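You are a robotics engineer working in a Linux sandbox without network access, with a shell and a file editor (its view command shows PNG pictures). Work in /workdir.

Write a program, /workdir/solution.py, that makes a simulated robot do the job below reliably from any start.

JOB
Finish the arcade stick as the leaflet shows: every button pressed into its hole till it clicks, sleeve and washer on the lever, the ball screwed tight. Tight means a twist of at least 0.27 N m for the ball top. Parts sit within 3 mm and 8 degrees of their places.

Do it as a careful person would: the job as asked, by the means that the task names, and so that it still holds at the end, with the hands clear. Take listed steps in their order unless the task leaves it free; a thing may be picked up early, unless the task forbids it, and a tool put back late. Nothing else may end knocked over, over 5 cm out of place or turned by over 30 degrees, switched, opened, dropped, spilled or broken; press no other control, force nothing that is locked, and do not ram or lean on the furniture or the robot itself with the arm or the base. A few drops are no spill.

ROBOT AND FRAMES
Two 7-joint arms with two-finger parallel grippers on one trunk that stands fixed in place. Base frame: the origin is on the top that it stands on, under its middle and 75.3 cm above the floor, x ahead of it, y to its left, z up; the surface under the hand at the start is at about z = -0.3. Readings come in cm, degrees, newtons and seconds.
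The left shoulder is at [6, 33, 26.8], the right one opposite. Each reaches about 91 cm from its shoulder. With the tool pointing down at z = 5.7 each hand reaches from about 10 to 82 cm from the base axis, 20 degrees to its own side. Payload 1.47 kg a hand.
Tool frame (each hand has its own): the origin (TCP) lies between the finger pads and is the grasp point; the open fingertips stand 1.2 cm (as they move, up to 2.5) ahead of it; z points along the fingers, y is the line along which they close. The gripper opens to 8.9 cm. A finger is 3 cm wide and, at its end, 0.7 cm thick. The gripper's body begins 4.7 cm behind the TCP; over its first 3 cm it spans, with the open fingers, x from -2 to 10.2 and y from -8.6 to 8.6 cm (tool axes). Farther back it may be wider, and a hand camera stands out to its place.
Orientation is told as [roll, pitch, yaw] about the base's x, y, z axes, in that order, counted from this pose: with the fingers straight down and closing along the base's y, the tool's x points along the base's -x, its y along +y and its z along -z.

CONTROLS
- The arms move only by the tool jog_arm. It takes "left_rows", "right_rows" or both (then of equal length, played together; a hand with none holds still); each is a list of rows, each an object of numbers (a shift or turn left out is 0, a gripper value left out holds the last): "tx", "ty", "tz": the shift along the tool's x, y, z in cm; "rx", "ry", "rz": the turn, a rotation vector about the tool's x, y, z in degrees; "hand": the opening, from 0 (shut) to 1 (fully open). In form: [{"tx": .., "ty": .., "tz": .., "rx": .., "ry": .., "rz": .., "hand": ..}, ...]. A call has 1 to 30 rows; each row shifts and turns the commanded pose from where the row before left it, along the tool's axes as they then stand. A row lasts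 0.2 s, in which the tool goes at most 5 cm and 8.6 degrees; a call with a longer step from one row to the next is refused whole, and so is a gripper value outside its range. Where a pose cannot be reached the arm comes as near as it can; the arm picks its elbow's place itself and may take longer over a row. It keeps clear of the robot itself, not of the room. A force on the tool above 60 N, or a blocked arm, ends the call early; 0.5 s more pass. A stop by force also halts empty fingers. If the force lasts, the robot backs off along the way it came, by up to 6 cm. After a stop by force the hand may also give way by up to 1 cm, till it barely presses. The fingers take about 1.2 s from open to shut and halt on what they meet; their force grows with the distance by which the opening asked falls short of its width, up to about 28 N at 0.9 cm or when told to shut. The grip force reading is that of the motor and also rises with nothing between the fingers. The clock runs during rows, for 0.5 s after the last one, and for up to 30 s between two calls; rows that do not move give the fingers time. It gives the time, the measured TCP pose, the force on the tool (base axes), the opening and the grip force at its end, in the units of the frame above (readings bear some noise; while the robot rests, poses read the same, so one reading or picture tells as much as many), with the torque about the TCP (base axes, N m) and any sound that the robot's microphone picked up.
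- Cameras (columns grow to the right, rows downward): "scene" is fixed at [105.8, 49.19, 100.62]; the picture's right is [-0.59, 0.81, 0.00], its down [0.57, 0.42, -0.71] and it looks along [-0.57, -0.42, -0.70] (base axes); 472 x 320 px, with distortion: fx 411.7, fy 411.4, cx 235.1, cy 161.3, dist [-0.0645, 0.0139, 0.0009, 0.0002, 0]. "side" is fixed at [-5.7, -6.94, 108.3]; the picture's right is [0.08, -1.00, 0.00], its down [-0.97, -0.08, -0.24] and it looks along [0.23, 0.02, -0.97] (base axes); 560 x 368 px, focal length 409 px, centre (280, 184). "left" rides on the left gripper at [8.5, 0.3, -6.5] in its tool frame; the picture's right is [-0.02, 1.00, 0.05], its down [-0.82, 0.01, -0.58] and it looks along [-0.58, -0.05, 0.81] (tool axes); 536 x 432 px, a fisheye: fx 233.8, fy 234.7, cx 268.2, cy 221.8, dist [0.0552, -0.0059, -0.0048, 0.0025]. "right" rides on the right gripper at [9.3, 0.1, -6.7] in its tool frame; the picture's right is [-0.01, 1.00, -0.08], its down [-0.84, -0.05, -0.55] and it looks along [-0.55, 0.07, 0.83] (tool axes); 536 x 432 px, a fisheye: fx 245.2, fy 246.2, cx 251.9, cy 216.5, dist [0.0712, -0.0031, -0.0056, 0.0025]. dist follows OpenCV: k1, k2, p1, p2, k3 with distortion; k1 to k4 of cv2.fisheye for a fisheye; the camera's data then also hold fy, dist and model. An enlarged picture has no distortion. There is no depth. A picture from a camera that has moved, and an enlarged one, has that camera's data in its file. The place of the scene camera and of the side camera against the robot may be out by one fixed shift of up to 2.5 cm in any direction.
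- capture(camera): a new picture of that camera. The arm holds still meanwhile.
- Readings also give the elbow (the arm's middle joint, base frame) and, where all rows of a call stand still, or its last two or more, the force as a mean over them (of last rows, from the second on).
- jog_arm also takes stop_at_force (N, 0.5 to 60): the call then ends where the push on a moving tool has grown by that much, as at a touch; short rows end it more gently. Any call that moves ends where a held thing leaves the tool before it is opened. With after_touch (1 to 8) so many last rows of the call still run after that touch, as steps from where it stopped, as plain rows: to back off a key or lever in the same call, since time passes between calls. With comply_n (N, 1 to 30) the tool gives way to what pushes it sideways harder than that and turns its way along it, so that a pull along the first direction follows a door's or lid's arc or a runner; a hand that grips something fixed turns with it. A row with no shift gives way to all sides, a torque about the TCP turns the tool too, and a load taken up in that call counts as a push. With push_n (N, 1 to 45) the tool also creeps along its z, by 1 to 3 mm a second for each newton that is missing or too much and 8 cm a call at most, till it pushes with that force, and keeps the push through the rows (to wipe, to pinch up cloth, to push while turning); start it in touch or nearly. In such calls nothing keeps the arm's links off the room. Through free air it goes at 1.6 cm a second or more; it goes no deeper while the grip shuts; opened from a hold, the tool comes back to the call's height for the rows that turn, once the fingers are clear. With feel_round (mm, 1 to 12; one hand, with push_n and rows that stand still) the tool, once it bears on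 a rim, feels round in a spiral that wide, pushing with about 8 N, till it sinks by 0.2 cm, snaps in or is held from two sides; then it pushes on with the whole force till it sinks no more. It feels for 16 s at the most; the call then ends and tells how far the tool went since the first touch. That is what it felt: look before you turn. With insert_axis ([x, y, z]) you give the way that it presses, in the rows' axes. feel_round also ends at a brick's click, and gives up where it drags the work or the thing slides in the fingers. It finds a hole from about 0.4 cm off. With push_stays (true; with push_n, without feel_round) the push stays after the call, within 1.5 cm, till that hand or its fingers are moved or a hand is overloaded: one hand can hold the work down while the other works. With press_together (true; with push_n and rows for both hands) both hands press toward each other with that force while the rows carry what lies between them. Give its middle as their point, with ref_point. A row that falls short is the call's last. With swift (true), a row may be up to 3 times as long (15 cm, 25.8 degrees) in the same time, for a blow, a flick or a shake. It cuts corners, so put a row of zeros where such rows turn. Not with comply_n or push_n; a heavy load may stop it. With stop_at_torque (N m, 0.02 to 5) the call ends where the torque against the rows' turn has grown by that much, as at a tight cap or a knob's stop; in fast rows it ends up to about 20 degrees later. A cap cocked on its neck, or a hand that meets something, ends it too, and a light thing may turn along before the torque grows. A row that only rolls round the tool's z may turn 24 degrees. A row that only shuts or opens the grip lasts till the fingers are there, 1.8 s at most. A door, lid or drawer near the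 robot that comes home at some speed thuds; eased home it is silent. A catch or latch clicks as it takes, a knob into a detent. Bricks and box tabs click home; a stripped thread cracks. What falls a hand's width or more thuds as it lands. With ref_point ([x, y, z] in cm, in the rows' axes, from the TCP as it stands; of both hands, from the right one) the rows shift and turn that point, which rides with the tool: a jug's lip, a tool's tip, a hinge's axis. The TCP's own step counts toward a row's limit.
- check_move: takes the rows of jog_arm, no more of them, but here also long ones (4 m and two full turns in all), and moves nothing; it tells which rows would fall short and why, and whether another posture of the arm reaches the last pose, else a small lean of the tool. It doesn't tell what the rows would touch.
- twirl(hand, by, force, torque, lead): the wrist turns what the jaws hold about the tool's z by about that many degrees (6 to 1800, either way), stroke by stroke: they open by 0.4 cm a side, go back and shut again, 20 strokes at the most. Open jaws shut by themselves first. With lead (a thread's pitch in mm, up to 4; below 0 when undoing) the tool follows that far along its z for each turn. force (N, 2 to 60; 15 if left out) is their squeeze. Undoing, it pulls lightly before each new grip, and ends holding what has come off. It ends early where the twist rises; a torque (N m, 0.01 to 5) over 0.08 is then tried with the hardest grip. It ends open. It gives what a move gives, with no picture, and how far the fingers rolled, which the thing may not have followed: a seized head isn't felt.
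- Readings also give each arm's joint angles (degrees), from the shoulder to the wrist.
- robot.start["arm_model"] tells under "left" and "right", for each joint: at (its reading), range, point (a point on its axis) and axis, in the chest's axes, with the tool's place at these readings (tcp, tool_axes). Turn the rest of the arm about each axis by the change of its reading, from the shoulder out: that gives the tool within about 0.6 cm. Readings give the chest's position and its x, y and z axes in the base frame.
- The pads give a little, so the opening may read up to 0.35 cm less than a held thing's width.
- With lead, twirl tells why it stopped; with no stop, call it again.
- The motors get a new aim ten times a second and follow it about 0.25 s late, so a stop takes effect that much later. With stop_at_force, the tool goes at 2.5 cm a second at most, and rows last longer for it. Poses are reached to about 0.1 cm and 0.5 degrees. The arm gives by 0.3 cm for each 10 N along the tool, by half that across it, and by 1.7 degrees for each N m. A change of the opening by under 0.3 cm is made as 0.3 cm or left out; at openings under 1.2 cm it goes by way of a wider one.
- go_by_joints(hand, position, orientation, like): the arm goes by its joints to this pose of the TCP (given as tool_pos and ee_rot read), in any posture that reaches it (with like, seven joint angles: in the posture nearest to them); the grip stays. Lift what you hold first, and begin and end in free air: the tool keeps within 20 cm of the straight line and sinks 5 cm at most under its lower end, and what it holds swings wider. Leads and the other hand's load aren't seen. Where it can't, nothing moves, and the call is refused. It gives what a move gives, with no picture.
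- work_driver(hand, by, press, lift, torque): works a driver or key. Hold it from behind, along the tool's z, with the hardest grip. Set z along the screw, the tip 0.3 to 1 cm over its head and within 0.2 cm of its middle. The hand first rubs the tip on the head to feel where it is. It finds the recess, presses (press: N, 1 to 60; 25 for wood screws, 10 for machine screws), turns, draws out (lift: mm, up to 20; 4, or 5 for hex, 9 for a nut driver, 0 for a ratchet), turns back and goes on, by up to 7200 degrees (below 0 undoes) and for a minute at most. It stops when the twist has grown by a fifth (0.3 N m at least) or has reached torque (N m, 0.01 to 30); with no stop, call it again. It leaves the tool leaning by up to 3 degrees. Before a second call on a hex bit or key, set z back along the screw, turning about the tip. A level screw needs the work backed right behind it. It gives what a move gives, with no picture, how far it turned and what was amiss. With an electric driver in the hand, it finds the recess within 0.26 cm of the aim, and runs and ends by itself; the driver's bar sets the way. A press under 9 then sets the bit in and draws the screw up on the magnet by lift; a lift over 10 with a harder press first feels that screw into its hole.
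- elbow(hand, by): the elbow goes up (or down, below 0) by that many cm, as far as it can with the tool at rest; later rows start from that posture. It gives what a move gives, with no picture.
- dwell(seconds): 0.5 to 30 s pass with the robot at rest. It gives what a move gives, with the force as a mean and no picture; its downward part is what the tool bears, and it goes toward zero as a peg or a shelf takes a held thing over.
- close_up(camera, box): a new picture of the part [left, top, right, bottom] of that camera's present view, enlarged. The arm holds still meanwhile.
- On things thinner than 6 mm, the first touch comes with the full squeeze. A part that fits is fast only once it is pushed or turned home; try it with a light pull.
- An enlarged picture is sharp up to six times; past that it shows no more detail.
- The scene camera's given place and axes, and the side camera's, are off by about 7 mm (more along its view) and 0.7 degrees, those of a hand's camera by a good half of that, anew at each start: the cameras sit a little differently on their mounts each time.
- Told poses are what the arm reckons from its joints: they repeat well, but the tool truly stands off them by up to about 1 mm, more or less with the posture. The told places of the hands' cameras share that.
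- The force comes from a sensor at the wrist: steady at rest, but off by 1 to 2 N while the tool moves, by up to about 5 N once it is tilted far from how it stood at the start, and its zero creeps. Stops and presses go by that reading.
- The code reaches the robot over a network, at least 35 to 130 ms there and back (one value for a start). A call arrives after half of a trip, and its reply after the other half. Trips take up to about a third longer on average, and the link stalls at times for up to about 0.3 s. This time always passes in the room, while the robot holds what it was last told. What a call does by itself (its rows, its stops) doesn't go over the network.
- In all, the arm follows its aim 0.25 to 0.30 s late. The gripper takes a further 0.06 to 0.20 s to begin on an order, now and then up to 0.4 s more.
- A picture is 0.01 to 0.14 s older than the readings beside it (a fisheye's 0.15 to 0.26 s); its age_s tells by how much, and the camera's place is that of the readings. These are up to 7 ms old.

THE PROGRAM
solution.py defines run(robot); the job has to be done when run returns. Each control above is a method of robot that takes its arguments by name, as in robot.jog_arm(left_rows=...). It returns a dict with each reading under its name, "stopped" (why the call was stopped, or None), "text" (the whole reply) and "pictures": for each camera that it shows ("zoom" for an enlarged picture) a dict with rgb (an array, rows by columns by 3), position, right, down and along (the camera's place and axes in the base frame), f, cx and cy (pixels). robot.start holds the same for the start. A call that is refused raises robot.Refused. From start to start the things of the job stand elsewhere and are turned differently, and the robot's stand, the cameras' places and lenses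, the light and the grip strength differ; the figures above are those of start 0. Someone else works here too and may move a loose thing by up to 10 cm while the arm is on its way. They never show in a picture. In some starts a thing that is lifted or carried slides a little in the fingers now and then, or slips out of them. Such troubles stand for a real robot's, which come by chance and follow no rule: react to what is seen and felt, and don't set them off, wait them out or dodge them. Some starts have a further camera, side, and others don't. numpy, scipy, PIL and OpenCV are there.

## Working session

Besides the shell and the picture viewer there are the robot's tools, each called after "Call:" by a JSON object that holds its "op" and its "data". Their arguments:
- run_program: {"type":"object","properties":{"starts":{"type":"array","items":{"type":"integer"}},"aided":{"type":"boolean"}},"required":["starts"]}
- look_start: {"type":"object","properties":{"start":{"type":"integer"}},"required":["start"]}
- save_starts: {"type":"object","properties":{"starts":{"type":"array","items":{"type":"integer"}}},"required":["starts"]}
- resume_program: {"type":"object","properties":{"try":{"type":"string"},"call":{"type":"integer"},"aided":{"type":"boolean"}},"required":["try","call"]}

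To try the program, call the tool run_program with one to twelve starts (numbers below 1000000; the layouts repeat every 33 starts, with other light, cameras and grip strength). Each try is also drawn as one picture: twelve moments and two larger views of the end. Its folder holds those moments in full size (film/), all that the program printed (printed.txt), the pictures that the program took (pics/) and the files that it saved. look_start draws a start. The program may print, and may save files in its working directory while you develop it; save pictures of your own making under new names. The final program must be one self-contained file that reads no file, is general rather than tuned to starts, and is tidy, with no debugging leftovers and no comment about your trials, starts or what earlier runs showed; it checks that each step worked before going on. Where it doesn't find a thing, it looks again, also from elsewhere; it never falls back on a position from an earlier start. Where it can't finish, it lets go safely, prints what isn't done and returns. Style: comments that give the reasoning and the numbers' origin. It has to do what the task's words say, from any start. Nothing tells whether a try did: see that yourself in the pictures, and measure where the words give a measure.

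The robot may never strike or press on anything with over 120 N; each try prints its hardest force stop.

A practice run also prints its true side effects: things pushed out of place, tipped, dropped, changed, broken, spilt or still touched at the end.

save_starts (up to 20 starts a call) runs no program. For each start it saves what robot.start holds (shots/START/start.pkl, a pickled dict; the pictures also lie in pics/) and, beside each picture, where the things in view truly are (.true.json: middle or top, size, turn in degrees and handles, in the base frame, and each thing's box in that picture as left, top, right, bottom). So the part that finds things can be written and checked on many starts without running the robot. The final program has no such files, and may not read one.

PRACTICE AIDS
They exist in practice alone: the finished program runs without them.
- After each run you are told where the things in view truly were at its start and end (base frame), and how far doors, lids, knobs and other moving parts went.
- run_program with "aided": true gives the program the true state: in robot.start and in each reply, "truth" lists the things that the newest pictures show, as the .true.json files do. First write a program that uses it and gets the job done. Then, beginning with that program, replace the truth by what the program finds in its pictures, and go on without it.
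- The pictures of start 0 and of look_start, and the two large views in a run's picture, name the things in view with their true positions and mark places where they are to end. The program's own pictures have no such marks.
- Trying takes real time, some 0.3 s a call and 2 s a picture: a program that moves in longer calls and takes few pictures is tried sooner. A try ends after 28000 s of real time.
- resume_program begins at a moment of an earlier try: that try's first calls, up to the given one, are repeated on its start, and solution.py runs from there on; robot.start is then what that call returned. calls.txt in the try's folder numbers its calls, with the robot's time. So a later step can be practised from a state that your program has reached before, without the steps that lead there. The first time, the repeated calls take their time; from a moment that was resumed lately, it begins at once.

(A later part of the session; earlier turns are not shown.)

```bash
cd /workdir/dev; cat src/i_survey.py
```

```text
# ------------------------------------------------------------------------------------ looking

KIT = {'small button': 4, 'large button': 8, 'sleeve': 1, 'washer': 1, 'ball': 1}
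# Where each hand's camera stands to see its half of the bench.  Places count from the case, away
# from the robot and to the hand's side: (eye, what it looks at, heading of the picture's width).
# Calibration needs the differing headings and leans.
STATIONS = [((-16, 6), (-6, 2), 0), ((-12, 22), (-3, 12), 90), ((0, 31), (0, 21), 270),
            ((20, 25), (17, 23), 180), ((21, 7), (10, 3), 180)]
# From close by, rightly posed outlines score 0.65 to 0.95 and wrong ones under 0.45.  From far off
# the two ranges meet, so a part that scores under SURE_FIT there gets a closer look.
GOOD_FIT, SURE_FIT = 0.5, 0.62


class Bench:
    """What is known of the bench, and the looking that finds it out."""

    def __init__(self, robot):
        readings = dict(robot.start, clicks=0)
        self.robot = robot
        self.arms = [Arm(robot, name, readings) for name in ('left', 'right')]
        self.room, self.case = Room(self.arms), Case()
        self.mat = self.leaflet = self.shapes = self.colours = None

    @property
    def parts(self):
        return [thing for thing in self.room.things if isinstance(thing, Part)]

    @property
    def missing(self):
        """The shapes of which some part is neither in its seat nor known to lie somewhere."""
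        known = [part.shape.name for part in self.parts + self.case.fitted]
        return [self.shapes[name] for name, count in KIT.items() if known.count(name) < count]

    def look(self, arm, place=None, radius=None):
        """A picture from where the hand is: whole, or enlarged round a place."""
        picture = None
        if place is not None:
            camera = Camera(arm)
            rim = circle(0, radius, 12)[0]
            pixels = camera.project(place + np.vstack([rim, 2.5 * unit(rim) @ camera.rows]))
            low, high = np.clip([pixels.min(axis=0), pixels.max(axis=0)], 0, camera.size).astype(int)
            if min(high - low) > 12:
                box = [*low.tolist(), *high.tolist()]
                picture = self.robot.close_up(camera=arm.name, box=box)['pictures']['zoom']
        if picture is None:
            picture = self.robot.capture(camera=arm.name)['pictures'][arm.name]
        return View(arm, picture, np.vstack([each.balls() for each in self.arms]))

    def stand(self, arm, *view):
        """Points the arm's camera, with the other arm out of the way."""
        self.room.make_way(arm)
        return self.point_camera(arm, *view)

    def point_camera(self, arm, eye, target, width=None, shift=np.zeros(3)):
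        """Brings the camera to eye, or as near as it can, looking at target; False if it can't.

        The picture's width gets the given heading, and there is room for a shift from there.
        """
        out, headings = across(eye - arm.shoulder, UP), np.arange(0, 360, 15.0)
        for give in range(0, 26, 5):
            place = eye + unit(out) * (np.clip(norm(out), 22 + give, 76 - give) - norm(out))
            place[2] = max(eye[2], min(eye[2] + give, 47))
            axes = axes_from(target - place, heading(headings)) @ axes_from(arm.gaze, heading(90)).T
            position, free = place - axes @ arm.eye, True
            for end in (position + shift, position):
                joints, slack = arm.inverse(end, axes)
                free = free & (slack > 12) & (self.room.gap(arm, joints) > 2)
            if width is None:
                effort = np.abs(joints - arm.joints).max(axis=1)
            else:
                effort = angle(heading(headings), heading(width))
            if free.any():
                self.room.travel(arm, joints[free][effort[free].argmin()])
                return True
        return False

    def tiles(self, arm, middles):
        """Enlarged pictures of those patches of the table that the camera sees steeply."""
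        camera = Camera(arm)
        mask = camera.open_pixels(arm.balls())
        return [self.look(arm, middle, 13.5) for middle in middles
                if angle(camera.eye - middle, UP) < 39 and sample(mask, camera.project(middle)) > 0]

    def nearest_arm(self, place):
        return min(self.arms, key=lambda arm: abs(norm(across(place - arm.shoulder, UP)) - 40))

    def find_case(self, first=()):
        """Looks down from high up, from one place after another, till the case shows."""
        for x, y in (*first, (45, 0), (45, 25), (45, -25), (65, 0), (25, 0), (25, 55), (25, -55)):
            below = np.array([x, y, 0.0])
            arm = self.nearest_arm(below)
            if self.stand(arm, below + 55 * UP, below):
                view = self.look(arm)
                if self.case.search([view], view.eye, (50, 50)):
                    return arm
        raise Trouble('the case is not in sight')

    def glance(self):
        """Looks for the leaflet from where the hands get with their shoulders still."""
        for play, x, ahead in ((0, 40, -20), (0, 25, 25), (20, 45, -10), (40, 45, 10)):
            eye, pairs = np.array([x, 0, 58.0]), []
            for arm in self.arms:
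                arm.sweep = arm.sweep + (-play, play)
            for arm in sorted(self.arms, key=lambda arm: abs(arm.joints[0] - 45)):
                shifts = 6 * np.array([heading(-45.0 * arm.side), heading(45.0 * arm.side)])
                if not pairs and self.stand(arm, eye, eye + (ahead, 0, -48), 90, shifts[0]):
                    views, first = [self.look(arm)], arm.position
                    for shift in shifts:
                        arm.glide(first + shift)
                        views.append(self.look(arm))
                    pairs = list(itertools.combinations(views, 2))
            with contextlib.suppress(Trouble):
                return Leaflet(standing_points(pairs, 0), 0, self.room.random)
        raise Trouble('the leaflet is not in sight')

    def tour(self, twist):
        """Takes both cameras round the stations; returns stereo pairs and enlarged views."""
        middle = self.case.middle * (1, 1, 0)
        outward = angle_about(UP, heading(0), middle) + twist
        frame = turn(outward * UP)[:, :2]
        middles = [middle + frame @ (a, b) for a in (-20, 0, 20) for b in (-33, -11, 11, 33)]
        pairs, views = [], []
        for arm in self.arms:
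            for count, (eye, target, width) in enumerate(STATIONS):
                eye, target = (middle + frame @ np.multiply(p, (1, arm.side)) for p in (eye, target))
                shift = 8 * heading(outward + 45 + 90 * count)
                if self.stand(arm, eye - shift / 2 + 48 * UP, target, outward + width, shift):
                    first = self.look(arm)
                    if first.shows(self.case.at(HOLES)).mean() > 0.7:
                        views.append(self.look(arm, self.case.middle, 14.5))
                    arm.glide(arm.position + shift)
                    pairs.append((first, self.look(arm)))
                    views += self.tiles(arm, middles)
        return pairs, views

    def get_ready(self):
        """Lifts and opens the hands, and finds out how far the shoulders may turn."""
        for arm in self.arms:
            arm.glide(np.append(arm.position[:2], max(arm.position[2], HEADROOM + 11)))
            if arm.opening < FULL_OPENING - 1:
                arm.set_opening(FULL_OPENING)
        leaflet = self.glance()
        self.room.free_shoulders(leaflet, 2.5)  # a glance may be that far off
        leaflet.half += 1
        self.room.things = [leaflet]

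    def survey(self, twist):
        """Finds the case, the mat, the leaflet and the parts, and calibrates the cameras."""
        self.find_case()
        self.understand(*self.tour(twist))

    def understand(self, pairs, views):
        room, case = self.room, self.case
        of_case = [view for view in views if view.shows(case.at(HOLES)).mean() > 0.5]
        if len({view.arm for view in of_case}) < 2:
            raise Trouble('the case did not show to both cameras')
        score = case.fit(of_case, (1.2, 1, 0.6, 0.3, 0.15, 0.1), (2, 2, 1, 5, 0.05), self.arms)
        _log('calibrated', len(of_case), score, case.middle, case.scale, *[a.lens_fix for a in self.arms])  #dev
        if score < GOOD_FIT:
            raise Trouble('the views of the case do not agree')
        wide = [view for pair in pairs for view in pair]
        for view in wide + views:
            view.correct(view.arm.lens_fix)
        room.table = case.foot - MAT_THICKNESS * case.scale
        cloud = standing_points(pairs, room.table)
        self.mat, self.leaflet = Mat(wide + views, case), Leaflet(cloud, room.table, room.random)
        self.colours = self.leaflet.read_colours(views)
        self.shapes, self.far_views = kit_shapes(case.scale), of_case
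        room.free_shoulders(self.leaflet, 0)
        room.things, room.clutter = [], None
        room.add_clutter(cloud[room.distance(cloud) > 1.7])
        for thing in (self.mat, case, self.leaflet):
            room.add(thing)
        self.collect(views, case.middle, 52, SURE_FIT)

    def views_of(self, views, place):
        """Up to eight of the sharpest views that have a free sight of the place."""
        def in_sight(view):
            line = place + np.arange(2, 30)[:, None] * unit(view.eye - place)
            return all(thing.solids()[0].distance(line).min() > 0.3 for thing in (self.case, self.leaflet))

        views = [view for view in views if view.shows(circle(place, 1.5, 8)[0]).mean() > 0.7 and in_sight(view)]
        return sorted(views, key=lambda view: -view.detail(place))[:8]

    def levels(self, place):
        """The heights that something at this place may rest on."""
        on_case, on_mat = self.case.inset(place), self.mat.inset(place)
        return ([self.case.middle[2]] * bool(on_case > -1) + [self.room.table] * bool(on_mat < 1 > on_case)
                + [self.case.foot] * bool(on_mat > -1.5 and on_case < 1))

    def settle(self, part):
        """Puts a part that is nearly upright, or nearly on a level, exactly so."""
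        if part.shape.two_way and part.tilt > 90:
            part.axis = -part.axis
        if part.tilt < 7:
            part.axis = UP
        lowest = part.middle[2] - part.shape.depth(part.axis)
        over = min((lowest - level for level in self.levels(part.middle)), key=abs)
        # An upright button has nothing else to stand on; other parts may lean, or sit on pegs.
        if over < (0.8 if part.shape.kind == 'button' and part.tilt < 7 else 0.35):
            part.middle = part.middle - over * UP

    def best_pose(self, spot, shape, effort):
        """The best-fitting pose of a shape at a spot: upright, at effort 1 lying, at 2 any."""
        levels = self.levels(spot.place)
        if shape.kind == 'washer' or effort == 2:  # the washer comes on a peg; others may lean on things
            levels = [*levels, *(max(levels) + np.array([0.55, 1.15]))]
        if effort == 0 or shape.kind == 'ball':
            axes = directions([0], 10)
        elif effort == 1:
            axes = directions([LYING[shape.kind]], 10)
        else:
            axes = directions(np.arange(0, 91 if shape.two_way else 181, 15), 15)
        parts = [Part(shape, spot.place + shape.depth(axis) * UP, axis) for axis in axes]
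        # A sleeve on its side isn't round, so its spot may lie beside it.
        half = 1.8 if effort and shape.kind == 'sleeve' else 1
        shifts = [grid((level - spot.place[2]) * UP, np.eye(3), (half, half), 0.2) for level in levels]
        guesses = spot.guesses(parts, shifts, 1 + 2 * effort)
        return max(guesses, key=lambda part: part.fit(spot.views, (0.3, 0.2, 0.15)))

    def is_taken(self, place, margin):
        """Whether a known part lies within the margin of that place, as seen from above."""
        return any(norm(across(place - part.middle, UP)) < part.shape.radius + margin
                   for part in self.parts + self.case.fitted)

    def find_spots(self, views, middle, half):
        """The round things in a square that are no known part, clearest first."""
        found, rises = [], np.array([0.6, 1.3, 2.0, 2.8])
        for level, on_case in ((self.room.table, False), (self.case.middle[2] - 0.5, True)):
            centre, size = (self.case.middle, 15) if on_case and half > 15 else (middle, half)
            places, scores = round_spots(views, centre, (size, size), level + rises)
            found += [(score, place) for place, score in zip(places, scores)
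                      if (self.case.inset(place) > 0) == on_case and not self.is_taken(place, 0.5)
                      and self.leaflet.solids()[0].distance(place) > 0.2]
        found = [(self.views_of(views, place), place, score)
                 for score, place in sorted(found, key=lambda spot: -spot[0])[:110]]
        return [Spot(*spot) for spot in found if len(spot[0]) > 1]

    def find_parts(self, spots, sure):
        """Adds the missing parts that are surely at some spots; gives the other fits, best first."""
        doubtful = []
        for effort in range(3):
            fits, free = [], [spot for spot in spots if not self.is_taken(spot.place, 0.5)]
            for rank, spot in enumerate(free[:(100, 100, 25)[effort]]):
                # Only the sleeve is faint enough to be among the weak spots.
                rivals = [self.best_pose(spot, shape, effort) for shape in self.missing
                          if shape.kind == 'sleeve' or rank < (50, 30, 20)[effort]]
                scores = sorted([0] + [part.score for part in rivals])
                fits += [(part, spot, part.score - scores[-2]) for part in rivals if part.score > 0.38]
            for part, spot, lead in sorted(fits, key=lambda fit: -fit[0].score):
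                if part.shape not in self.missing or self.is_taken(part.middle, 0.3):
                    continue
                part.colour = part.seen_colour(spot.views)
                if self.is_hole(part, spot.views):
                    continue
                if part.score < sure or lead < 0.05:
                    doubtful.append(part)
                    _log('   not', effort, part.shape.name, part.middle, part.tilt, part.score)  #dev
                    continue
                if part.shape.kind == 'ball':
                    part.find_thread(spot.views)
                self.settle(part)
                self.room.add(part)
                _log('found', effort, part.shape.name, part.middle, part.tilt, part.score, round(lead, 2), part.colour.round())  #dev
        return sorted(doubtful, key=lambda part: -part.score)

    def is_hole(self, part, views):
        """A hole in the panel has a part's outline, but only the washer is as dark as the panel."""
        if self.case.inset(part.middle) < -0.5 or part.shape.kind == 'washer':
            return False
        panel = self.case.at(rectangle(0, CASE_HALF - 0.7, 1)[0])
        return part.colour.max() < 1.3 * median_colour(views, [panel] * len(views)).max()

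    def collect(self, views, middle, half, sure):
        """Finds the missing parts in a square, with a closer look at up to six doubtful ones."""
        spots, visited = self.find_spots(views, middle, half), []
        doubtful = self.find_parts(spots, sure)
        # The other small round things on the mat are its pegs, 1.3 cm high.
        pegs = [np.append(spot.place[:2], self.case.foot + 1.3) for spot in spots
                if spot.roundness > 20 and not self.is_taken(spot.place, 1.3)
                and self.mat.inset(spot.place) > 1.5 and self.case.inset(spot.place) < -1.5]
        self.room.add_clutter(np.reshape(pegs, (-1, 3)))
        for guess in doubtful:
            new = all(norm(guess.middle - place) > 3 for place in visited) and len(visited) < 6
            if new and guess.shape in self.missing and not self.is_taken(guess.middle, 0.3):
                visited.append(guess.middle)
                _log('CLOSER', guess.shape.name, guess.middle, guess.score)  #dev
                near = [self.look(arm, guess.middle, 5) for arm in self.go_round(guess.middle, 23, 0)]
                self.find_parts(self.find_spots(near, guess.middle, 3), GOOD_FIT + 0.05)

    def go_round(self, place, height, twist):
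        """Brings a camera to three sides of a place, that high over it; yields its arm at each."""
        arm = self.nearest_arm(place)
        for way in heading(twist + np.array([0, 120, 240])):
            if self.stand(arm, place + 12 * way + height * UP, place):
                yield arm

    def search(self, lost):
        """Looks for a part that isn't where it was thought: close by, then farther out."""
        near = np.append(lost.middle[:2], self.room.table)
        for half, twist in ((15, 0), (32, 60)):
            middles = [near] if half < 20 else grid(near, np.eye(3), (20, 20), 20).reshape(-1, 3)
            views = [self.tiles(arm, middles) for arm in self.go_round(near, 20 + half, twist)]
            self.collect(sum(views, []), near, half, SURE_FIT)
            if lost.shape not in self.missing:
                break

    def take_stock(self, twist):
        """Finds the case and all loose parts afresh, and is stricter about them than before."""
        self.find_case()
        views = self.tour(twist)[1]
        self.case.fit([view for view in views if view.shows(self.case.at(HOLES)).mean() > 0.5],
                      (1, 0.6, 0.3, 0.15), (2, 2, 0.05, 5, 1e-6))
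        self.room.things = [self.mat, self.case, self.leaflet]
        self.collect(views, self.case.middle, 52, SURE_FIT + 0.05)

    def recalibrate(self, views, panel):
        """Refines the cameras' mounts by near views of the case and its panel's felt height."""
        rise = panel - self.case.middle[2]
        for thing in self.room.things:
            thing.middle = thing.middle + rise * UP
        self.room.table += rise
        score = self.case.fit(self.far_views + views, (0.6, 0.3, 0.15, 0.1), (1, 1, 1e-4, 2, 0.02), self.arms)
        _log('recalibrated', rise, score, self.case.middle, 100 * self.case.scale, *[a.lens_fix for a in self.arms])  #dev
```

```bash
cd /workdir/dev; cat src/j_plan.py
```

```text
# ------------------------------------------------------------------------------------ grips
# A hold is a part's pose in the tool's frame.  The fingers close square to the part's axis, or
# along it.  Holds differ in the lean about the closing line and in where on the pads the part lies.

HOVER = 5.0  # the hand comes down and leaves by this much, which clears the lever's top
# How far behind the fingertips a part's waist may lie, best first.  A deep hold is the safer, but
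# the fingertips have to stay over the table, and over the buttons next to a hole.
DEPTHS = {'button': (0.8, 0.45), 'sleeve': (0.4, 0.0), 'washer': (0.55, 0.3), 'ball': (0.9, 0.55)}

Aim = collections.namedtuple('Aim', 'cost arm hold target position axes way joints opening')
Aim.__doc__ = """A pose of the tool that has a hold at a target.  joints are those HOVER back along way."""


def nearest(aims):
    """The cheapest aim, counting the way there, or None."""
    def cost(aim):
        way = 0 if is_over(aim) else 0.5 + np.abs(aim.joints - aim.arm.joints).max() / 90
        return aim.cost + way + norm(aim.position - aim.arm.position) / 20

    return min(aims, key=cost, default=None)


def is_over(aim, shift=2.5, twist=25):
    """Whether the hand hovers so near to an aim that it can glide straight down to it."""
    return (norm(aim.position + HOVER * aim.way - aim.arm.position) < shift
            and norm(turn_vector(aim.arm.axes.T @ aim.axes)) < twist
            and abs(aim.joints[0] - aim.arm.joints[0]) < 15)


def lean_cost(degrees):
    return degrees / 12 + (degrees / 27) ** 2


@functools.cache
def holds(shape):
    """All holds of a shape, each with a cost for lying off the best place on the pads."""
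    found = []
    for lean in np.arange(-180, 180, 7.5):
        axis = turn([0, lean, 0]) @ -UP
        for (rank, depth), aside in itertools.product(enumerate(DEPTHS[shape.kind]), (0, 0.7, -0.7, 1.1, -1.1)):
            waist = np.array([aside, 0, fingertip(2 * shape.radius) - depth])
            if depth > 0 or abs(axis[2]) > 0.6:  # level with the tips, half of it must reach inside
                found.append((rank + 4 * aside ** 2, Part(shape, waist - shape.waist * axis, axis)))
    if shape.kind in ('button', 'sleeve'):  # by its ends, if it has rolled up to a wall
        for end, aside, depth in itertools.product((90, -90), (0, 1.1, -1.1), (0.6, 0.2, -0.1)):
            middle = np.array([aside, 0, fingertip(shape.height) - depth])
            found.append((12 + abs(aside) - 10 * depth, Part(shape, middle, heading(end))))
    return found


class Planner:
    """Chooses the arm, the hold and the tool's poses that take a part where it has to go."""

    def __init__(self, bench):
        self.bench, self.room = bench, bench.room

    def aims(self, arm, hold, target, moving=None):
        """The free poses of the tool, round the target's axis, that have the hold there."""
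        spins = heading(np.arange(0, 360, 10.0)) @ axes_from(target.axis, UP + 1e-6 * heading(0)).T
        axes = axes_from(target.axis, spins) @ axes_along(hold.axis).T
        axes = axes[(angle(axes[..., 2], -UP) < 95) & (np.abs(axes[:, 2, 1]) < 0.71)]
        if not len(axes):
            return []
        swivel, axes = np.repeat(arm.swivels, len(axes)), np.vstack([axes] * len(arm.swivels))
        position, way = target.middle - axes @ hold.middle, unit(across(UP, axes[..., 1]))
        joints, slack = arm.inverse(position + np.array([0, 1.5, HOVER])[:, None, None] * way, axes, swivel)
        slack = np.where(np.ptp(joints, axis=0).max(axis=1) < 40, slack.min(axis=0), -1)
        cost, found = lean_cost(angle(axes[..., 2], -UP)) + np.maximum(25 - slack, 0) / 8 + swivel / 28, []
        # The fingers stand 0.6 cm off each side, or half of that where there is no more room.
        left = np.flatnonzero(slack > 6)
        for extra, opening in enumerate(hold.width + np.array([1.2, 0.6]) if hold.shape else [0]):
            if not len(left):
                break
            of_hand, of_arm = self.room.gaps(arm, joints[:, left].reshape(-1, 7), arm.hand_balls(opening),
                                             (moving, *self.room.arms))
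            fingers, body = (gaps.reshape(3, len(left), -1).min(axis=(0, 2))
                             for gaps in (of_hand[:, :FINGERS], np.c_[of_hand[:, FINGERS:], of_arm]))
            tight = extra + 5 * np.maximum(0.5 - fingers, 0) + 2 * np.maximum(2 - body, 0)
            free = (fingers > 0.12) & (body > 0.4)
            found += [Aim(cost[i] + more, arm, hold, target, position[i], axes[i], way[i], joints[2, i], opening)
                      for i, more in zip(left[free], tight[free])]
            left = left[(fingers < 0.35) & (fingers > -0.2) & (body > 0.1)]
        return found

    def picks(self, arm, hold, part, moving):
        ends = [part, Part(part.shape, part.middle, -part.axis)][:1 + part.shape.two_way]
        return [aim for end in ends for aim in self.aims(arm, hold, end, moving)]

    def places(self, arm, hold, goal, moving=None):
        """The aims that bring a hold to a goal, which is a seat or a pose to rest in."""
        if isinstance(goal, Part):
            return self.aims(arm, hold, goal, moving)
        for rank, height in enumerate(goal.releases if goal.takes(hold) else ()):
            aims = self.aims(arm, hold, goal.pose(height), moving)
            if aims:  # with the camera over the case, it sees most of the panel
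                inward = self.bench.case.middle - goal.pose(0).foot
                return [aim._replace(cost=aim.cost + 1.5 * rank + angle(aim.axes[:, 0], inward) / 70)
                        for aim in aims]
        return []

    def presses(self, arm, point, leans):
        """The aims that have the shut fingertips 0.5 cm over a point.

        They lean about the tool's x, which keeps the tips' edge level.
        """
        tips = [Part(None, fingertip(0) * UP, turn([lean, 0, 0]) @ -UP) for lean in leans]
        return [aim for tip in tips for aim in self.aims(arm, tip, Part(None, point + 0.5 * UP))]

    def rests(self, shape, tilt, moving=None):
        """Poses in which a part can be put down, at the freest spots of the mat."""
        mat, case = self.bench.mat, self.bench.case
        spots = grid(np.append(mat.middle[:2], case.foot), mat.axes, mat.half - 4, 1).reshape(-1, 3)
        free = self.room.distance(spots + 2 * UP, (moving, mat), floor=False)
        reach = np.array([norm(across(spots - arm.shoulder, UP)) for arm in self.room.arms])
        # Each arm works best from 30 to 60 cm out; spots are sought for each, and for both.
        strain = np.maximum(np.abs(reach - 45) - 15, 0) / 3
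        merits = np.minimum(free, 8) + np.minimum(mat.inset(spots), 8) / 2 - [strain.max(axis=0), *strain]
        merits[:, free < shape.radius + 1.5] = -np.inf
        found = []
        for merit in [*merits] * 2:
            if np.isfinite(merit.max()):
                spot = spots[merit.argmax()]
                merits[:, norm(spots - spot) < 7] = -np.inf
                found += [Part(shape, spot + shape.depth(axis) * UP, axis)
                          for axis in directions([tilt], 45)]
        return found

    def transfer(self, part, goal, moving, picks):
        """The pick of the cheapest way to take a part to a goal in one hold, or None."""
        tilts = np.array([part.tilt, getattr(goal, 'tilt', 0)])
        best, least = None, np.inf
        bounds = [(cost + lean_cost(np.abs(180 - hold.tilt - tilts)).sum(), cost, hold)
                  for cost, hold in holds(part.shape) if np.abs(180 - hold.tilt - tilts).max() < 95]
        for bound, cost, hold in sorted(bounds, key=lambda item: item[0]):
            if bound > least - 1.5:  # what little is left to gain isn't worth the search
                break
            for arm in self.room.arms:
                ends = picks(arm, hold) and self.places(arm, hold, goal, moving)
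                for pick in ends and picks(arm, hold):
                    total = cost + pick.cost + np.abs(pick.joints - arm.joints).max() / 180
                    total += min(end.cost + np.abs(end.joints - pick.joints).max() / 120 for end in ends)
                    if total < least:
                        best, least = pick, total
        return best

    def plan(self, part, seat, moving, stops=2):
        """The first pick on a part's way to its seat, and where that takes it; or None.

        A part that lies badly, or out of reach of the arms that reach the seat, is put down on the
        way: upright if that can be done, else first on its side.
        """
        picks = functools.cache(lambda arm, hold: self.picks(arm, hold, part, moving))
        pick = self.transfer(part, seat, moving, picks)
        if pick:
            return pick, seat
        if part.shape.kind == 'washer':  # flat on the mat, it is too thin to be pinched up again
            return None
        for more, tilt in enumerate((0, LYING[part.shape.kind])[:stops]):
            for rest in self.rests(part.shape, tilt, moving):
                pick = self.transfer(part, rest, moving, picks)
                if pick and self.plan(rest, seat, moving, more):
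                    return pick, rest
        return None
```

```bash
cd /workdir/dev; cat src/k_job.py
```

```text
# ------------------------------------------------------------------------------------ the job

NEAR_FIT = (0.4, 0.25, 0.15, 0.1)  # the reaches of a fit to a picture from close by
BARE_SPOT = np.array([-4.6, 3.0, 0])  # on the panel, between the lever and the holes
PRESSES = (16, 26, 35, 43, 49, 53)  # push fits take up to 42 N; the robot stops itself at 60
TIGHT = 0.36  # N m: a third over the 0.27 that is asked for, as the sensor is a little off


class Job:
    """The steps of the work.  Each checks its outcome and raises Trouble if that is wrong."""

    def __init__(self, robot):
        self.bench = Bench(robot)
        self.arms, self.room, self.case = self.bench.arms, self.bench.room, self.bench.case
        self.planner = Planner(self.bench)
        self.steps = []   # the leaflet's steps, each a list of seats
        self.done = []    # the seats whose parts are in and fast
        self.lost = None  # a part that has gone astray, as it was last seen
        self.holds_taken = collections.Counter()  # for each seat
        self.leaflet_moved = False

    def prepare(self):
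        self.bench.get_ready()
        for twist in (0, 45, 90):  # a further tour is turned, to see the bench from elsewhere
            try:
                self.bench.survey(twist)
                self.touch_panel()
                break
            except Trouble as trouble:  #dev
                _log('TROUBLE', trouble)  #dev
                if twist == 90:  #dev
                    raise  #dev
            except Trouble:
                if twist == 90:
                    raise
        shapes, colours = self.bench.shapes, self.bench.colours
        for n, row in enumerate(('small', 'upper', 'lower')):
            shape = shapes['large button' if n else 'small button']
            self.steps.append([Seat(f'{row} button {i % 4 + 1}', self.case, shape, HOLES[i], colours[i])
                               for i in range(4 * n, 4 * n + 4)])
        for name in ('sleeve', 'washer', 'ball'):
            self.steps.append([Seat(name, self.case, shapes[name], LEVER)])
        _dump(self)  #dev

    def touch_panel(self):
        """Each hand views the panel from close by and touches it: pictures leave heights in doubt."""
        views, heights = [], []
        for arm in reversed(self.arms):
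            aims = self.planner.presses(arm, self.case.at(BARE_SPOT), [0])
            if not aims:
                continue
            first = nearest(aims)
            second = max(aims, key=lambda aim: angle(aim.axes[:, 0], first.axes[:, 0]) - 30 * aim.cost)
            for aim in (first, second):
                self.hover(aim)
                views.append(self.view_case(arm))
                if copy.copy(self.case).refit(views[-1:]) < GOOD_FIT:
                    raise Trouble('the case is no longer where it was seen')
            if arm.feel(second.position - 1.3 * UP - arm.position, 4):
                heights.append(arm.position[2] - fingertip(0))
            self.rise(arm)
        _log('touched', np.array(heights) - self.case.middle[2])  #dev
        if heights and abs(np.mean(heights) - self.case.middle[2]) < 0.7:
            self.bench.recalibrate(views, np.mean(heights))

    def hover(self, aim):
        self.room.make_way(aim.arm)
        if not aim.arm.hold:
            aim.arm.set_opening(aim.opening)
        if not is_over(aim, 0.3, 2):
            self.room.travel(aim.arm, aim.joints)

    @staticmethod
    def rise(arm, way=UP):
        arm.glide(arm.position + HOVER * way, pace=0.3, within=1)

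    def reach_down(self, aim):
        """Brings the open fingers down round a part."""
        arm = aim.arm
        arm.set_opening(aim.opening)
        arm.glide(aim.position + (HOVER - 1.5) * aim.way, aim.axes)
        if arm.feel(aim.position - arm.position, 5) and norm(aim.position - arm.position) > 0.3:
            tips = [(0, side * (aim.opening / 2 + 0.3), fingertip(aim.opening)) for side in (1, -1)]
            self.room.add_clutter(arm.position + tips @ arm.axes.T)  # so the next try differs
            self.rise(arm, aim.way)
            raise Trouble('the fingers met something on the way down to it')
        if aim.hold.by_ends:  # it lies in a tight spot, so the fingers take what depth there is
            arm.feel(-0.6 * aim.way, 3, row=0.09)

    # -------------------------------------------------------------------------------- looking

    def view_case(self, arm):
        """A picture of the panel between the fingers and the camera."""
        place = 0.6 * arm.position + 0.4 * Camera(arm).eye
        return self.bench.look(arm, np.append(place[:2], self.case.middle[2]), 9)

    def check_case(self, arm):
        """Measures the case from close by.  If it has been moved, finds it anew and gives False."""
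        before = self.case.middle, self.case.axes
        score = self.case.refit([self.view_case(arm)])
        _log('case', score, self.case.middle - before[0])  #dev
        if score < GOOD_FIT:
            self.case.middle, self.case.axes = before
            self.bench.find_case([self.case.middle[:2]])
        return score >= GOOD_FIT

    def check_part(self, arm, part):
        """Measures a loose part from close by."""
        def fit(guess):
            """One picture tells its place and its heading, but hardly its height or its tilt."""
            axes = axes_from(UP, np.cross(UP, guess.axis) + 1e-6)
            return guess.fit([view], NEAR_FIT, (0.5, 0.5, 0.02, 10, 0.4), axes)

        view, shape, seen = self.bench.look(arm, part.middle, 3.2), part.shape, copy.copy(part)
        if fit(seen) < 0.75 or part.tilt > 0:  # it may have rolled a little, or toppled
            axes = [part.axis] if shape.kind == 'ball' else np.vstack([
                turn(np.arange(-30, 31, 10)[:, None] * UP) @ part.axis,
                directions([0, LYING[shape.kind], 180], 10)])
            base = part.middle - shape.depth(part.axis) * UP
            poses = [Part(shape, base + shape.depth(axis) * UP, axis) for axis in axes]
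            guesses = Spot([view], part.middle).guesses(poses, grid(0, np.eye(3), (1.4, 1.4), 0.2), 3)
            guess = max(guesses, key=fit)
            if guess.score > seen.score + 0.03:
                seen = guess
        _log('hover', seen.score, seen.middle - part.middle, 'hue', round(float(angle(seen.seen_colour([view]), part.colour))), _true(seen))  #dev
        # Shadow changes a hue by a few degrees; orange and yellow, the nearest, are 20 apart.
        if seen.score < GOOD_FIT or angle(seen.seen_colour([view]), part.colour) > 17:
            self.room.things.remove(part)
            self.lost = part
            raise Trouble('it is no longer where it was seen')
        part.middle, part.axis = seen.middle, seen.axis
        if shape.kind == 'ball':
            part.find_thread([view])
        self.bench.settle(part)

    def check_grip(self, arm):
        # The fingers were told to shut 1 cm farther than the part lets them.
        if arm.opening < arm.hold.width - 0.65:
            self.lost, arm.hold = arm.load, None
            raise Trouble('it is not in the fingers')

    def check_hold(self, arm):
        """Measures how the part lies in the fingers: as it was taken, unless it has clearly slid."""
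        self.check_grip(arm)
        taken, part, kind = arm.load, arm.load, arm.hold.shape.kind
        view = self.bench.look(arm, part.middle, 3.2)
        to_beat = part.fit([view], NEAR_FIT, (0.2, 0.05, 0.015, 0.2, 0.2), arm.axes) + 0.08
        _log('hold', part.score, part.into(arm.position, arm.axes).middle - arm.hold.middle, _true(part, arm.axes))  #dev
        # A slide is a few mm and degrees.  Farther off, a mirrored pose or the lever behind it may
        # look alike, so that is searched only if the part is plainly not as it was taken.
        misfit = part.score < 0.5 and kind != 'sleeve'  # which shows poorly in any case
        reach, lean = (1.2, 80) if misfit else (0.45, 16)
        leans = [0] if kind == 'ball' else range(-lean, lean + 1, 8)
        poses = [taken.turned_to(axis) for axis in turn(np.outer(leans, arm.axes[:, 1])) @ taken.axis]
        for guess in Spot([view], taken.middle).guesses(poses, grid(0, arm.axes[:, ::2], (reach, reach), 0.15), 3):
            guess.fit([view], NEAR_FIT, (0.5, 0.05, 0.5, 2, 15), arm.axes)
            shift, tilt = guess.middle - taken.middle, angle(guess.axis, taken.axis)
            # One picture leaves the distance in doubt, so only a shift across the sight counts.
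            slid = norm(across(shift, unit(taken.middle - view.eye))) > 0.25 or tilt > 4 or misfit
            if slid and guess.score > to_beat and norm(shift) < 1.7 * reach and tilt < lean + 6:
                part, to_beat = guess, guess.score
                _log('SLID', part.score, shift @ arm.axes, tilt, _true(part, arm.axes))  #dev
        if part.score > 0.4:  # else it hardly shows between the fingers
            arm.hold = part.into(arm.position, arm.axes)

    def check_thread(self, arm):
        """Holds the ball out to the other hand's camera, and spins it till its thread shows."""
        other = self.arms[arm is self.arms[0]]
        eye = self.case.middle + (0, 8 * arm.side, 28)
        if not (self.bench.stand(arm, eye, eye + (0, 30 * other.side, -10)) and self.bench.point_camera(
                other, arm.position + 24 * arm.axes[:, 2] + 11 * UP, arm.load.middle)):
            return
        for last in sorted((-135, -45, 45, 135), reverse=bool(arm.joints[6] > 0)):
            joints = np.append(arm.joints[:6], last)
            if self.room.gap(arm, joints[None])[0] > 1:
                self.room.travel(arm, joints)
                ball = arm.load
                view = self.bench.look(other, ball.middle, 3.2)
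                if ball.fit([view], NEAR_FIT) > GOOD_FIT and ball.find_thread([view]):
                    _log('SHOWN', ball.score, angle(ball.axis, arm.load.axis), _true(ball))  #dev
                    if angle(ball.axis, arm.load.axis) > 7:  # more than the picture is off
                        arm.hold = arm.hold.turned_to(ball.axis @ arm.axes)
                    return
                _log('SHOWN not', ball.score, _true(ball))  #dev

    def check_seated(self, arms, seat, proud):
        """Measures the part in its seat, where it may stand up to so much over its final height."""
        home = seat.pose(seat.home)
        views = [self.bench.look(arm, home.middle, 3.2) for arm in arms]
        part = max((seat.pose(seat.home + rise) for rise in np.arange(0, proud, 0.3)), key=lambda part: part.fit(
            views, NEAR_FIT, (0.1, 0.1, 0.3, 5, 5), floor=self.case.middle[2] - 0.1))
        off = part.middle - home.middle
        _log('seated', part.score, off, part.tilt, _true(home))  #dev
        # The bare lever is so like its sleeve that it scores up to 0.55, the sleeve 0.75 and more.
        least = 0.65 if seat.shape.kind == 'sleeve' else 0.45
        if part.score < least or norm(off[:2]) > 0.35 or off[2] > proud or part.tilt > 8:
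            self.lost = home
            raise Trouble('it is not in its place')

    # -------------------------------------------------------------------------------- carrying

    def choose(self, seat):
        """A part that suits the seat, its first pick, and where that takes it."""
        def suits(part):
            if part.shape is not seat.shape or seat.colour is None:
                return part.shape is seat.shape
            # Print and plastic differ in hue, so a part has the nearest of the leaflet's colours.
            colours = np.array([other.colour for step in self.steps for other in step if other.shape is seat.shape])
            return angle(colours[angle(part.colour, colours).argmin()], seat.colour) < 8

        for twist in (0, self.room.random.uniform(20, 70)):
            if twist:
                self.bench.take_stock(twist)
            # One that lies needs more room at the seat, so it goes before the seats fill up.
            for part in sorted(filter(suits, self.bench.parts), key=lambda part: -part.tilt):
                plan = self.planner.plan(part, seat, part)
                if plan:
                    return part, *plan
                _log('NO PLAN', seat.name, part.middle, part.tilt); _dump(self)  #dev
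                if not self.leaflet_moved and self.make_room(part):
                    self.room.things.remove(part)
                    self.lost = part  # it may have leant on the leaflet
                    raise Trouble('it lay too close to the leaflet')
        raise Trouble('no hand can take it' if any(map(suits, self.bench.parts)) else 'it is not in sight')

    def make_room(self, part):
        """Slides the leaflet back a little, if the part lies right at its foot; True if so."""
        leaflet = self.bench.leaflet
        if leaflet.solids()[0].distance(part.middle) > part.shape.radius + 2:
            return False
        self.room.clear([Drum(part.middle, UP, 5, 6)])  # stray matches gather in that narrow gap
        out = unit(across(leaflet.axes[:, 2], UP))
        # A push near its middle and low down neither turns nor tips it.  The pads' sides do the
        # pushing, with the camera turned away, and they start 1 cm off the page.
        near = (3 * leaflet.middle + across(part.middle - leaflet.middle, leaflet.axes[:, 2])) / 3
        points = [near + leaflet.axes[:, 1] * (self.room.table + height - near[2]) / leaflet.axes[2, 1]
                  for height in (3, 6.5)]
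        aim = nearest([aim for point in points for arm in self.arms
                       for aim in self.planner.presses(arm, point + 2.3 * out, [0])
                       if angle(aim.axes[:, 0], out) < 25])
        if not aim:
            return False
        arm, self.leaflet_moved = aim.arm, True
        self.hover(aim)
        arm.glide(aim.position, aim.axes, pace=0.3)
        arm.feel(-3.4 * out, 20)  # it goes by about half of the 5 cm that it may be out of place
        _log('NUDGE', arm.name, aim.position, arm.position, arm.force)  #dev
        leaflet.middle = leaflet.middle - out * max((aim.position - arm.position) @ out - 1, 0)
        arm.glide(aim.position, pace=0.3)
        self.rise(arm)
        self.room.free_shoulders(leaflet, 1.5)  # it may have turned a little
        return True

    def pick_up(self, part, aim):
        """Takes the part; False if, seen from close by, it needs another plan."""
        arm, shape = aim.arm, part.shape
        _log('PICK', shape.name, arm.name, part.middle, part.tilt, 'lam', 180 - aim.hold.tilt, 'cost', aim.cost)  #dev
        for _ in range(3):
            self.hover(aim)
            self.check_part(arm, part)
            aim = nearest(self.planner.picks(arm, aim.hold, part, part))
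            if not aim or is_over(aim):
                break
        if not (aim and is_over(aim)):
            _log('REPLAN'); _dump(self)  #dev
            return False
        self.reach_down(aim)
        self.room.things.remove(part)
        arm.set_opening(aim.hold.width - 1)
        arm.hold = hold = part.into(arm.position, arm.axes)
        # Shutting centres the part between the pads and squares it to them.
        hold.middle[1] = 0
        if aim.hold.by_ends:
            hold.axis = aim.hold.axis
        elif shape.kind != 'ball':
            hold.axis = unit(hold.axis * (1, 0, 1)) * np.sign(hold.axis @ aim.hold.axis)
        _log('gripped', arm.opening - hold.width, arm.force)  #dev
        self.rise(arm, aim.way)
        self.check_grip(arm)
        if shape.kind == 'washer':  # its peg stays behind
            self.room.add_clutter(part.foot[None])
        return True

    def bring(self, arm, goal):
        """Carries the part over a goal and measures it there; the aim, or None if there is none."""
        measured = False
        for _ in range(5):
            aim = nearest(self.planner.places(arm, arm.hold, goal))
            if not aim or (measured and is_over(aim)):
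                return aim
            self.hover(aim)
            self.check_hold(arm)
            measured = isinstance(goal, Part) or self.check_case(arm)
        raise Trouble('the hand does not get it over its goal')

    def put_down(self, arm):
        """Sets the held part down on the mat: upright, else on its side, else as it can."""
        shape = arm.hold.shape
        rests = [arm.rest] * isinstance(arm.rest, Part) + self.planner.rests(shape, 0)
        rests = sorted(rests + self.planner.rests(shape, LYING[shape.kind]), key=lambda rest: rest.tilt > 0)
        rests += self.planner.rests(shape, 180 - arm.hold.tilt)
        aim = next(filter(None, (self.bring(arm, rest) for rest in rests)), None)
        if not aim:
            raise Trouble('there is no room to put it down')
        _log('PUT', aim.target.middle, aim.target.tilt, aim.cost)  #dev
        arm.glide(aim.position + (HOVER - 1.5) * aim.way, aim.axes)
        if not arm.feel(aim.position + 0.4 * aim.way - arm.position, 5):
            arm.feel(-0.5 * aim.way, 3, row=0.06)
        _log('down', arm.position - aim.position, arm.force)  #dev
        part, arm.hold = arm.load, None
        self.bench.settle(part)
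        self.room.things.append(part)
        arm.set_opening(aim.opening)
        self.rise(arm, aim.way)
        self.check_part(arm, part)

    # -------------------------------------------------------------------------------- fitting

    def lower(self, aim, seat):
        """Lowers the part into its seat; False, and back above it, if it doesn't go in."""
        arm = aim.arm
        depth = seat.pose(seat.mouth).middle[2] - aim.target.middle[2]
        enough = min(0.4 * depth, 0.3)  # heights are known to about 0.15 cm
        arm.glide(aim.position + (depth + 1) * UP, aim.axes, pace=0.4)
        # The touch is light: from about 6 N on, a part tilts in the fingers.
        arm.feel(aim.position - arm.position, 3, row=0.09)
        _log('lowered 0', depth, arm.position - aim.position, arm.force)  #dev
        for _ in range(3):  # the sleeve and the washer have two rims to pass
            if enough < arm.position[2] - aim.position[2] < depth + 0.5:
                arm.jog(REST, push_n=3, feel_round=5, insert_axis=(-UP @ arm.axes).tolist())
                _log('lowered 0.5', depth, arm.position - aim.position, arm.force)  #dev
        self.check_grip(arm)
        # Farther aside than the spiral reaches, it has slipped down beside its seat.
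        if arm.position[2] - aim.position[2] <= enough and norm((arm.position - aim.position)[:2]) < 0.7:
            return True
        arm.glide(aim.position + HOVER * UP, pace=0.3, within=1)
        return False

    def insert(self, seat):
        """Fetches the seat's part and puts it in, in as many holds as that takes."""
        while self.holds_taken[seat] < 12:
            self.holds_taken[seat] += 1
            part, pick, goal = self.choose(seat)
            arm = pick.arm
            arm.rest = part if seat.shape.kind == 'washer' else goal  # it goes back on its peg
            if not self.pick_up(part, pick):
                continue
            # The ball's outline doesn't tell where its thread is, once it has rolled.
            if seat.shape.kind == 'ball' and self.holds_taken[seat] > 1:
                self.check_thread(arm)
            tries = itertools.takewhile(bool, (self.bring(arm, seat) for _ in range(3)))
            if any(self.lower(aim, seat) for aim in tries):
                if seat.shape.kind == 'ball':  # start the thread while the ball is held straight
                    arm.call('twirl', hand=arm.name, by=540, torque=TIGHT, lead=1.0)
                arm.hold = None
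                arm.set_opening(2 * seat.shape.radius + 0.5)
                self.rise(arm)
                self.check_seated([arm], seat, seat.play)
                return self.case.filled.append(seat)
            self.put_down(arm)
        raise Trouble('it does not go in')

    def press(self, seat):
        """Presses a button home with the shut fingers."""
        top = seat.pose(seat.home).middle + seat.shape.height / 2 * UP
        aim = nearest([aim for arm in self.arms for aim in self.planner.presses(arm, top, (0, 10, -10, 20, -20))])
        if not aim:
            raise Trouble('no hand can press it')
        arm = aim.arm
        self.hover(aim)
        clicks = arm.readings['clicks']
        arm.glide(aim.position + UP, aim.axes, pace=0.4)
        arm.feel(-2.7 * UP, 8, row=0.2)
        home = aim.position[2] - 0.5
        if arm.position[2] < home - 0.45:  # the panel lies 0.7 under a button's top
            self.rise(arm)
            self.case.filled.remove(seat)
            raise Trouble('it is not in its hole')
        clicked = arm.push(PRESSES, clicks)
        # One that makes no click under the whole force, yet lies level with the rest, was home.
        level = arm.position[2] < home + 0.2
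        _log('press', clicked, arm.position[2] - home, angle(arm.axes[:, 2], -UP), arm.force)  #dev
        self.rise(arm)
        if not (clicked or level):
            self.check_case(arm)
            raise Trouble('it did not click home')

    def screw(self, seat):
        """Screws the ball down till it is tight.  The lever's M6 thread has a lead of 1 mm."""
        hold = min(holds(seat.shape), key=lambda item: item[0] - item[1].tilt)[1]
        for _ in range(2):  # the second time from the case as it was measured
            aim = nearest([aim for arm in self.arms for aim in self.planner.places(arm, hold, seat)])
            if not aim:
                raise Trouble('no hand can turn it')
            self.hover(aim)
            self.check_case(aim.arm)
        arm = aim.arm
        self.reach_down(aim._replace(position=aim.position - 0.15 * UP))
        for _ in range(4):  # the thread has four to five turns
            stop = arm.call('twirl', hand=arm.name, by=720, torque=TIGHT, lead=1.0)
            _log('twirl', stop, arm.readings.get('fingers rolled'), arm.position[2] - aim.position[2])  #dev
            if stop:
                break
        arm.set_opening(aim.opening)
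        self.rise(arm)
        if 'torque' not in (stop or ''):
            raise Trouble('it did not get tight')
        self.check_seated([arm], seat, 0.3)

    def finish(self, seat):
        if seat not in self.case.filled:
            self.insert(seat)
        if seat.shape.kind == 'button':
            self.press(seat)
        if seat.shape.kind == 'ball':
            self.screw(seat)
        self.done.append(seat)
        _log('DONE', seat.name, self.arms[0].readings['time_s'])  #dev

    # -------------------------------------------------------------------------------- the whole

    def empty_hands(self):
        """After trouble: lifts the hands clear, and puts down what they still hold."""
        for arm in self.arms:
            if arm.hold:
                arm.call('dwell', seconds=1.0)  # time for the fingers to shut if the part is gone
                with contextlib.suppress(Trouble):
                    self.check_grip(arm)
            if self.room.gap(arm, arm.joints[None])[0] < 0:
                self.rise(arm)
            if arm.hold:
                self.put_down(arm)

    def find_lost(self, seat):
        """Looks for a part that went astray on its way to the seat: there first, then around."""
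        lost, place = self.lost, seat.pose(seat.home).middle
        arm = min(self.arms, key=lambda arm: norm(arm.position - place))
        if seat in self.case.filled and lost.shape is seat.shape:
            self.case.filled.remove(seat)
        try:
            if lost.shape is not seat.shape or norm(across(lost.middle - place, UP)) > 1:
                raise Trouble('it was not over its seat')
            arm.set_opening(2 * seat.shape.radius + 1.2)
            self.check_seated(itertools.chain([arm], self.bench.go_round(place, 20, 0)), seat, seat.play)
            self.case.filled.append(seat)
        except Trouble:
            self.bench.search(lost)
        finally:
            self.lost = None

    def work(self):
        """Takes the steps in their order.  A seat that gives trouble is tried up to six times."""
        for seat in itertools.chain(*self.steps):
            for tries_left in range(5, -1, -1):
                try:
                    self.empty_hands()
                    if self.lost:
                        self.find_lost(seat)
                    self.finish(seat)
                    break
                except Trouble as trouble:
                    _log('TROUBLE', seat.name, trouble); _dump(self)  #dev
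                    if not tries_left:
                        raise Trouble(f'{seat.name}: {trouble}') from trouble

    def run(self):
        try:
            self.prepare()
            self.work()
            print('The arcade stick is finished.')
        except (Trouble, self.bench.robot.Refused) as trouble:
            left = [seat.name for step in self.steps for seat in step if seat not in self.done]
            print(f"Stopped at {trouble}.  Not done: {', '.join(left) or 'all of it'}.")
        for ending in (self.empty_hands, self.room.make_way):
            with contextlib.suppress(Trouble):
                ending()


def run(robot):
    Job(robot).run()
```

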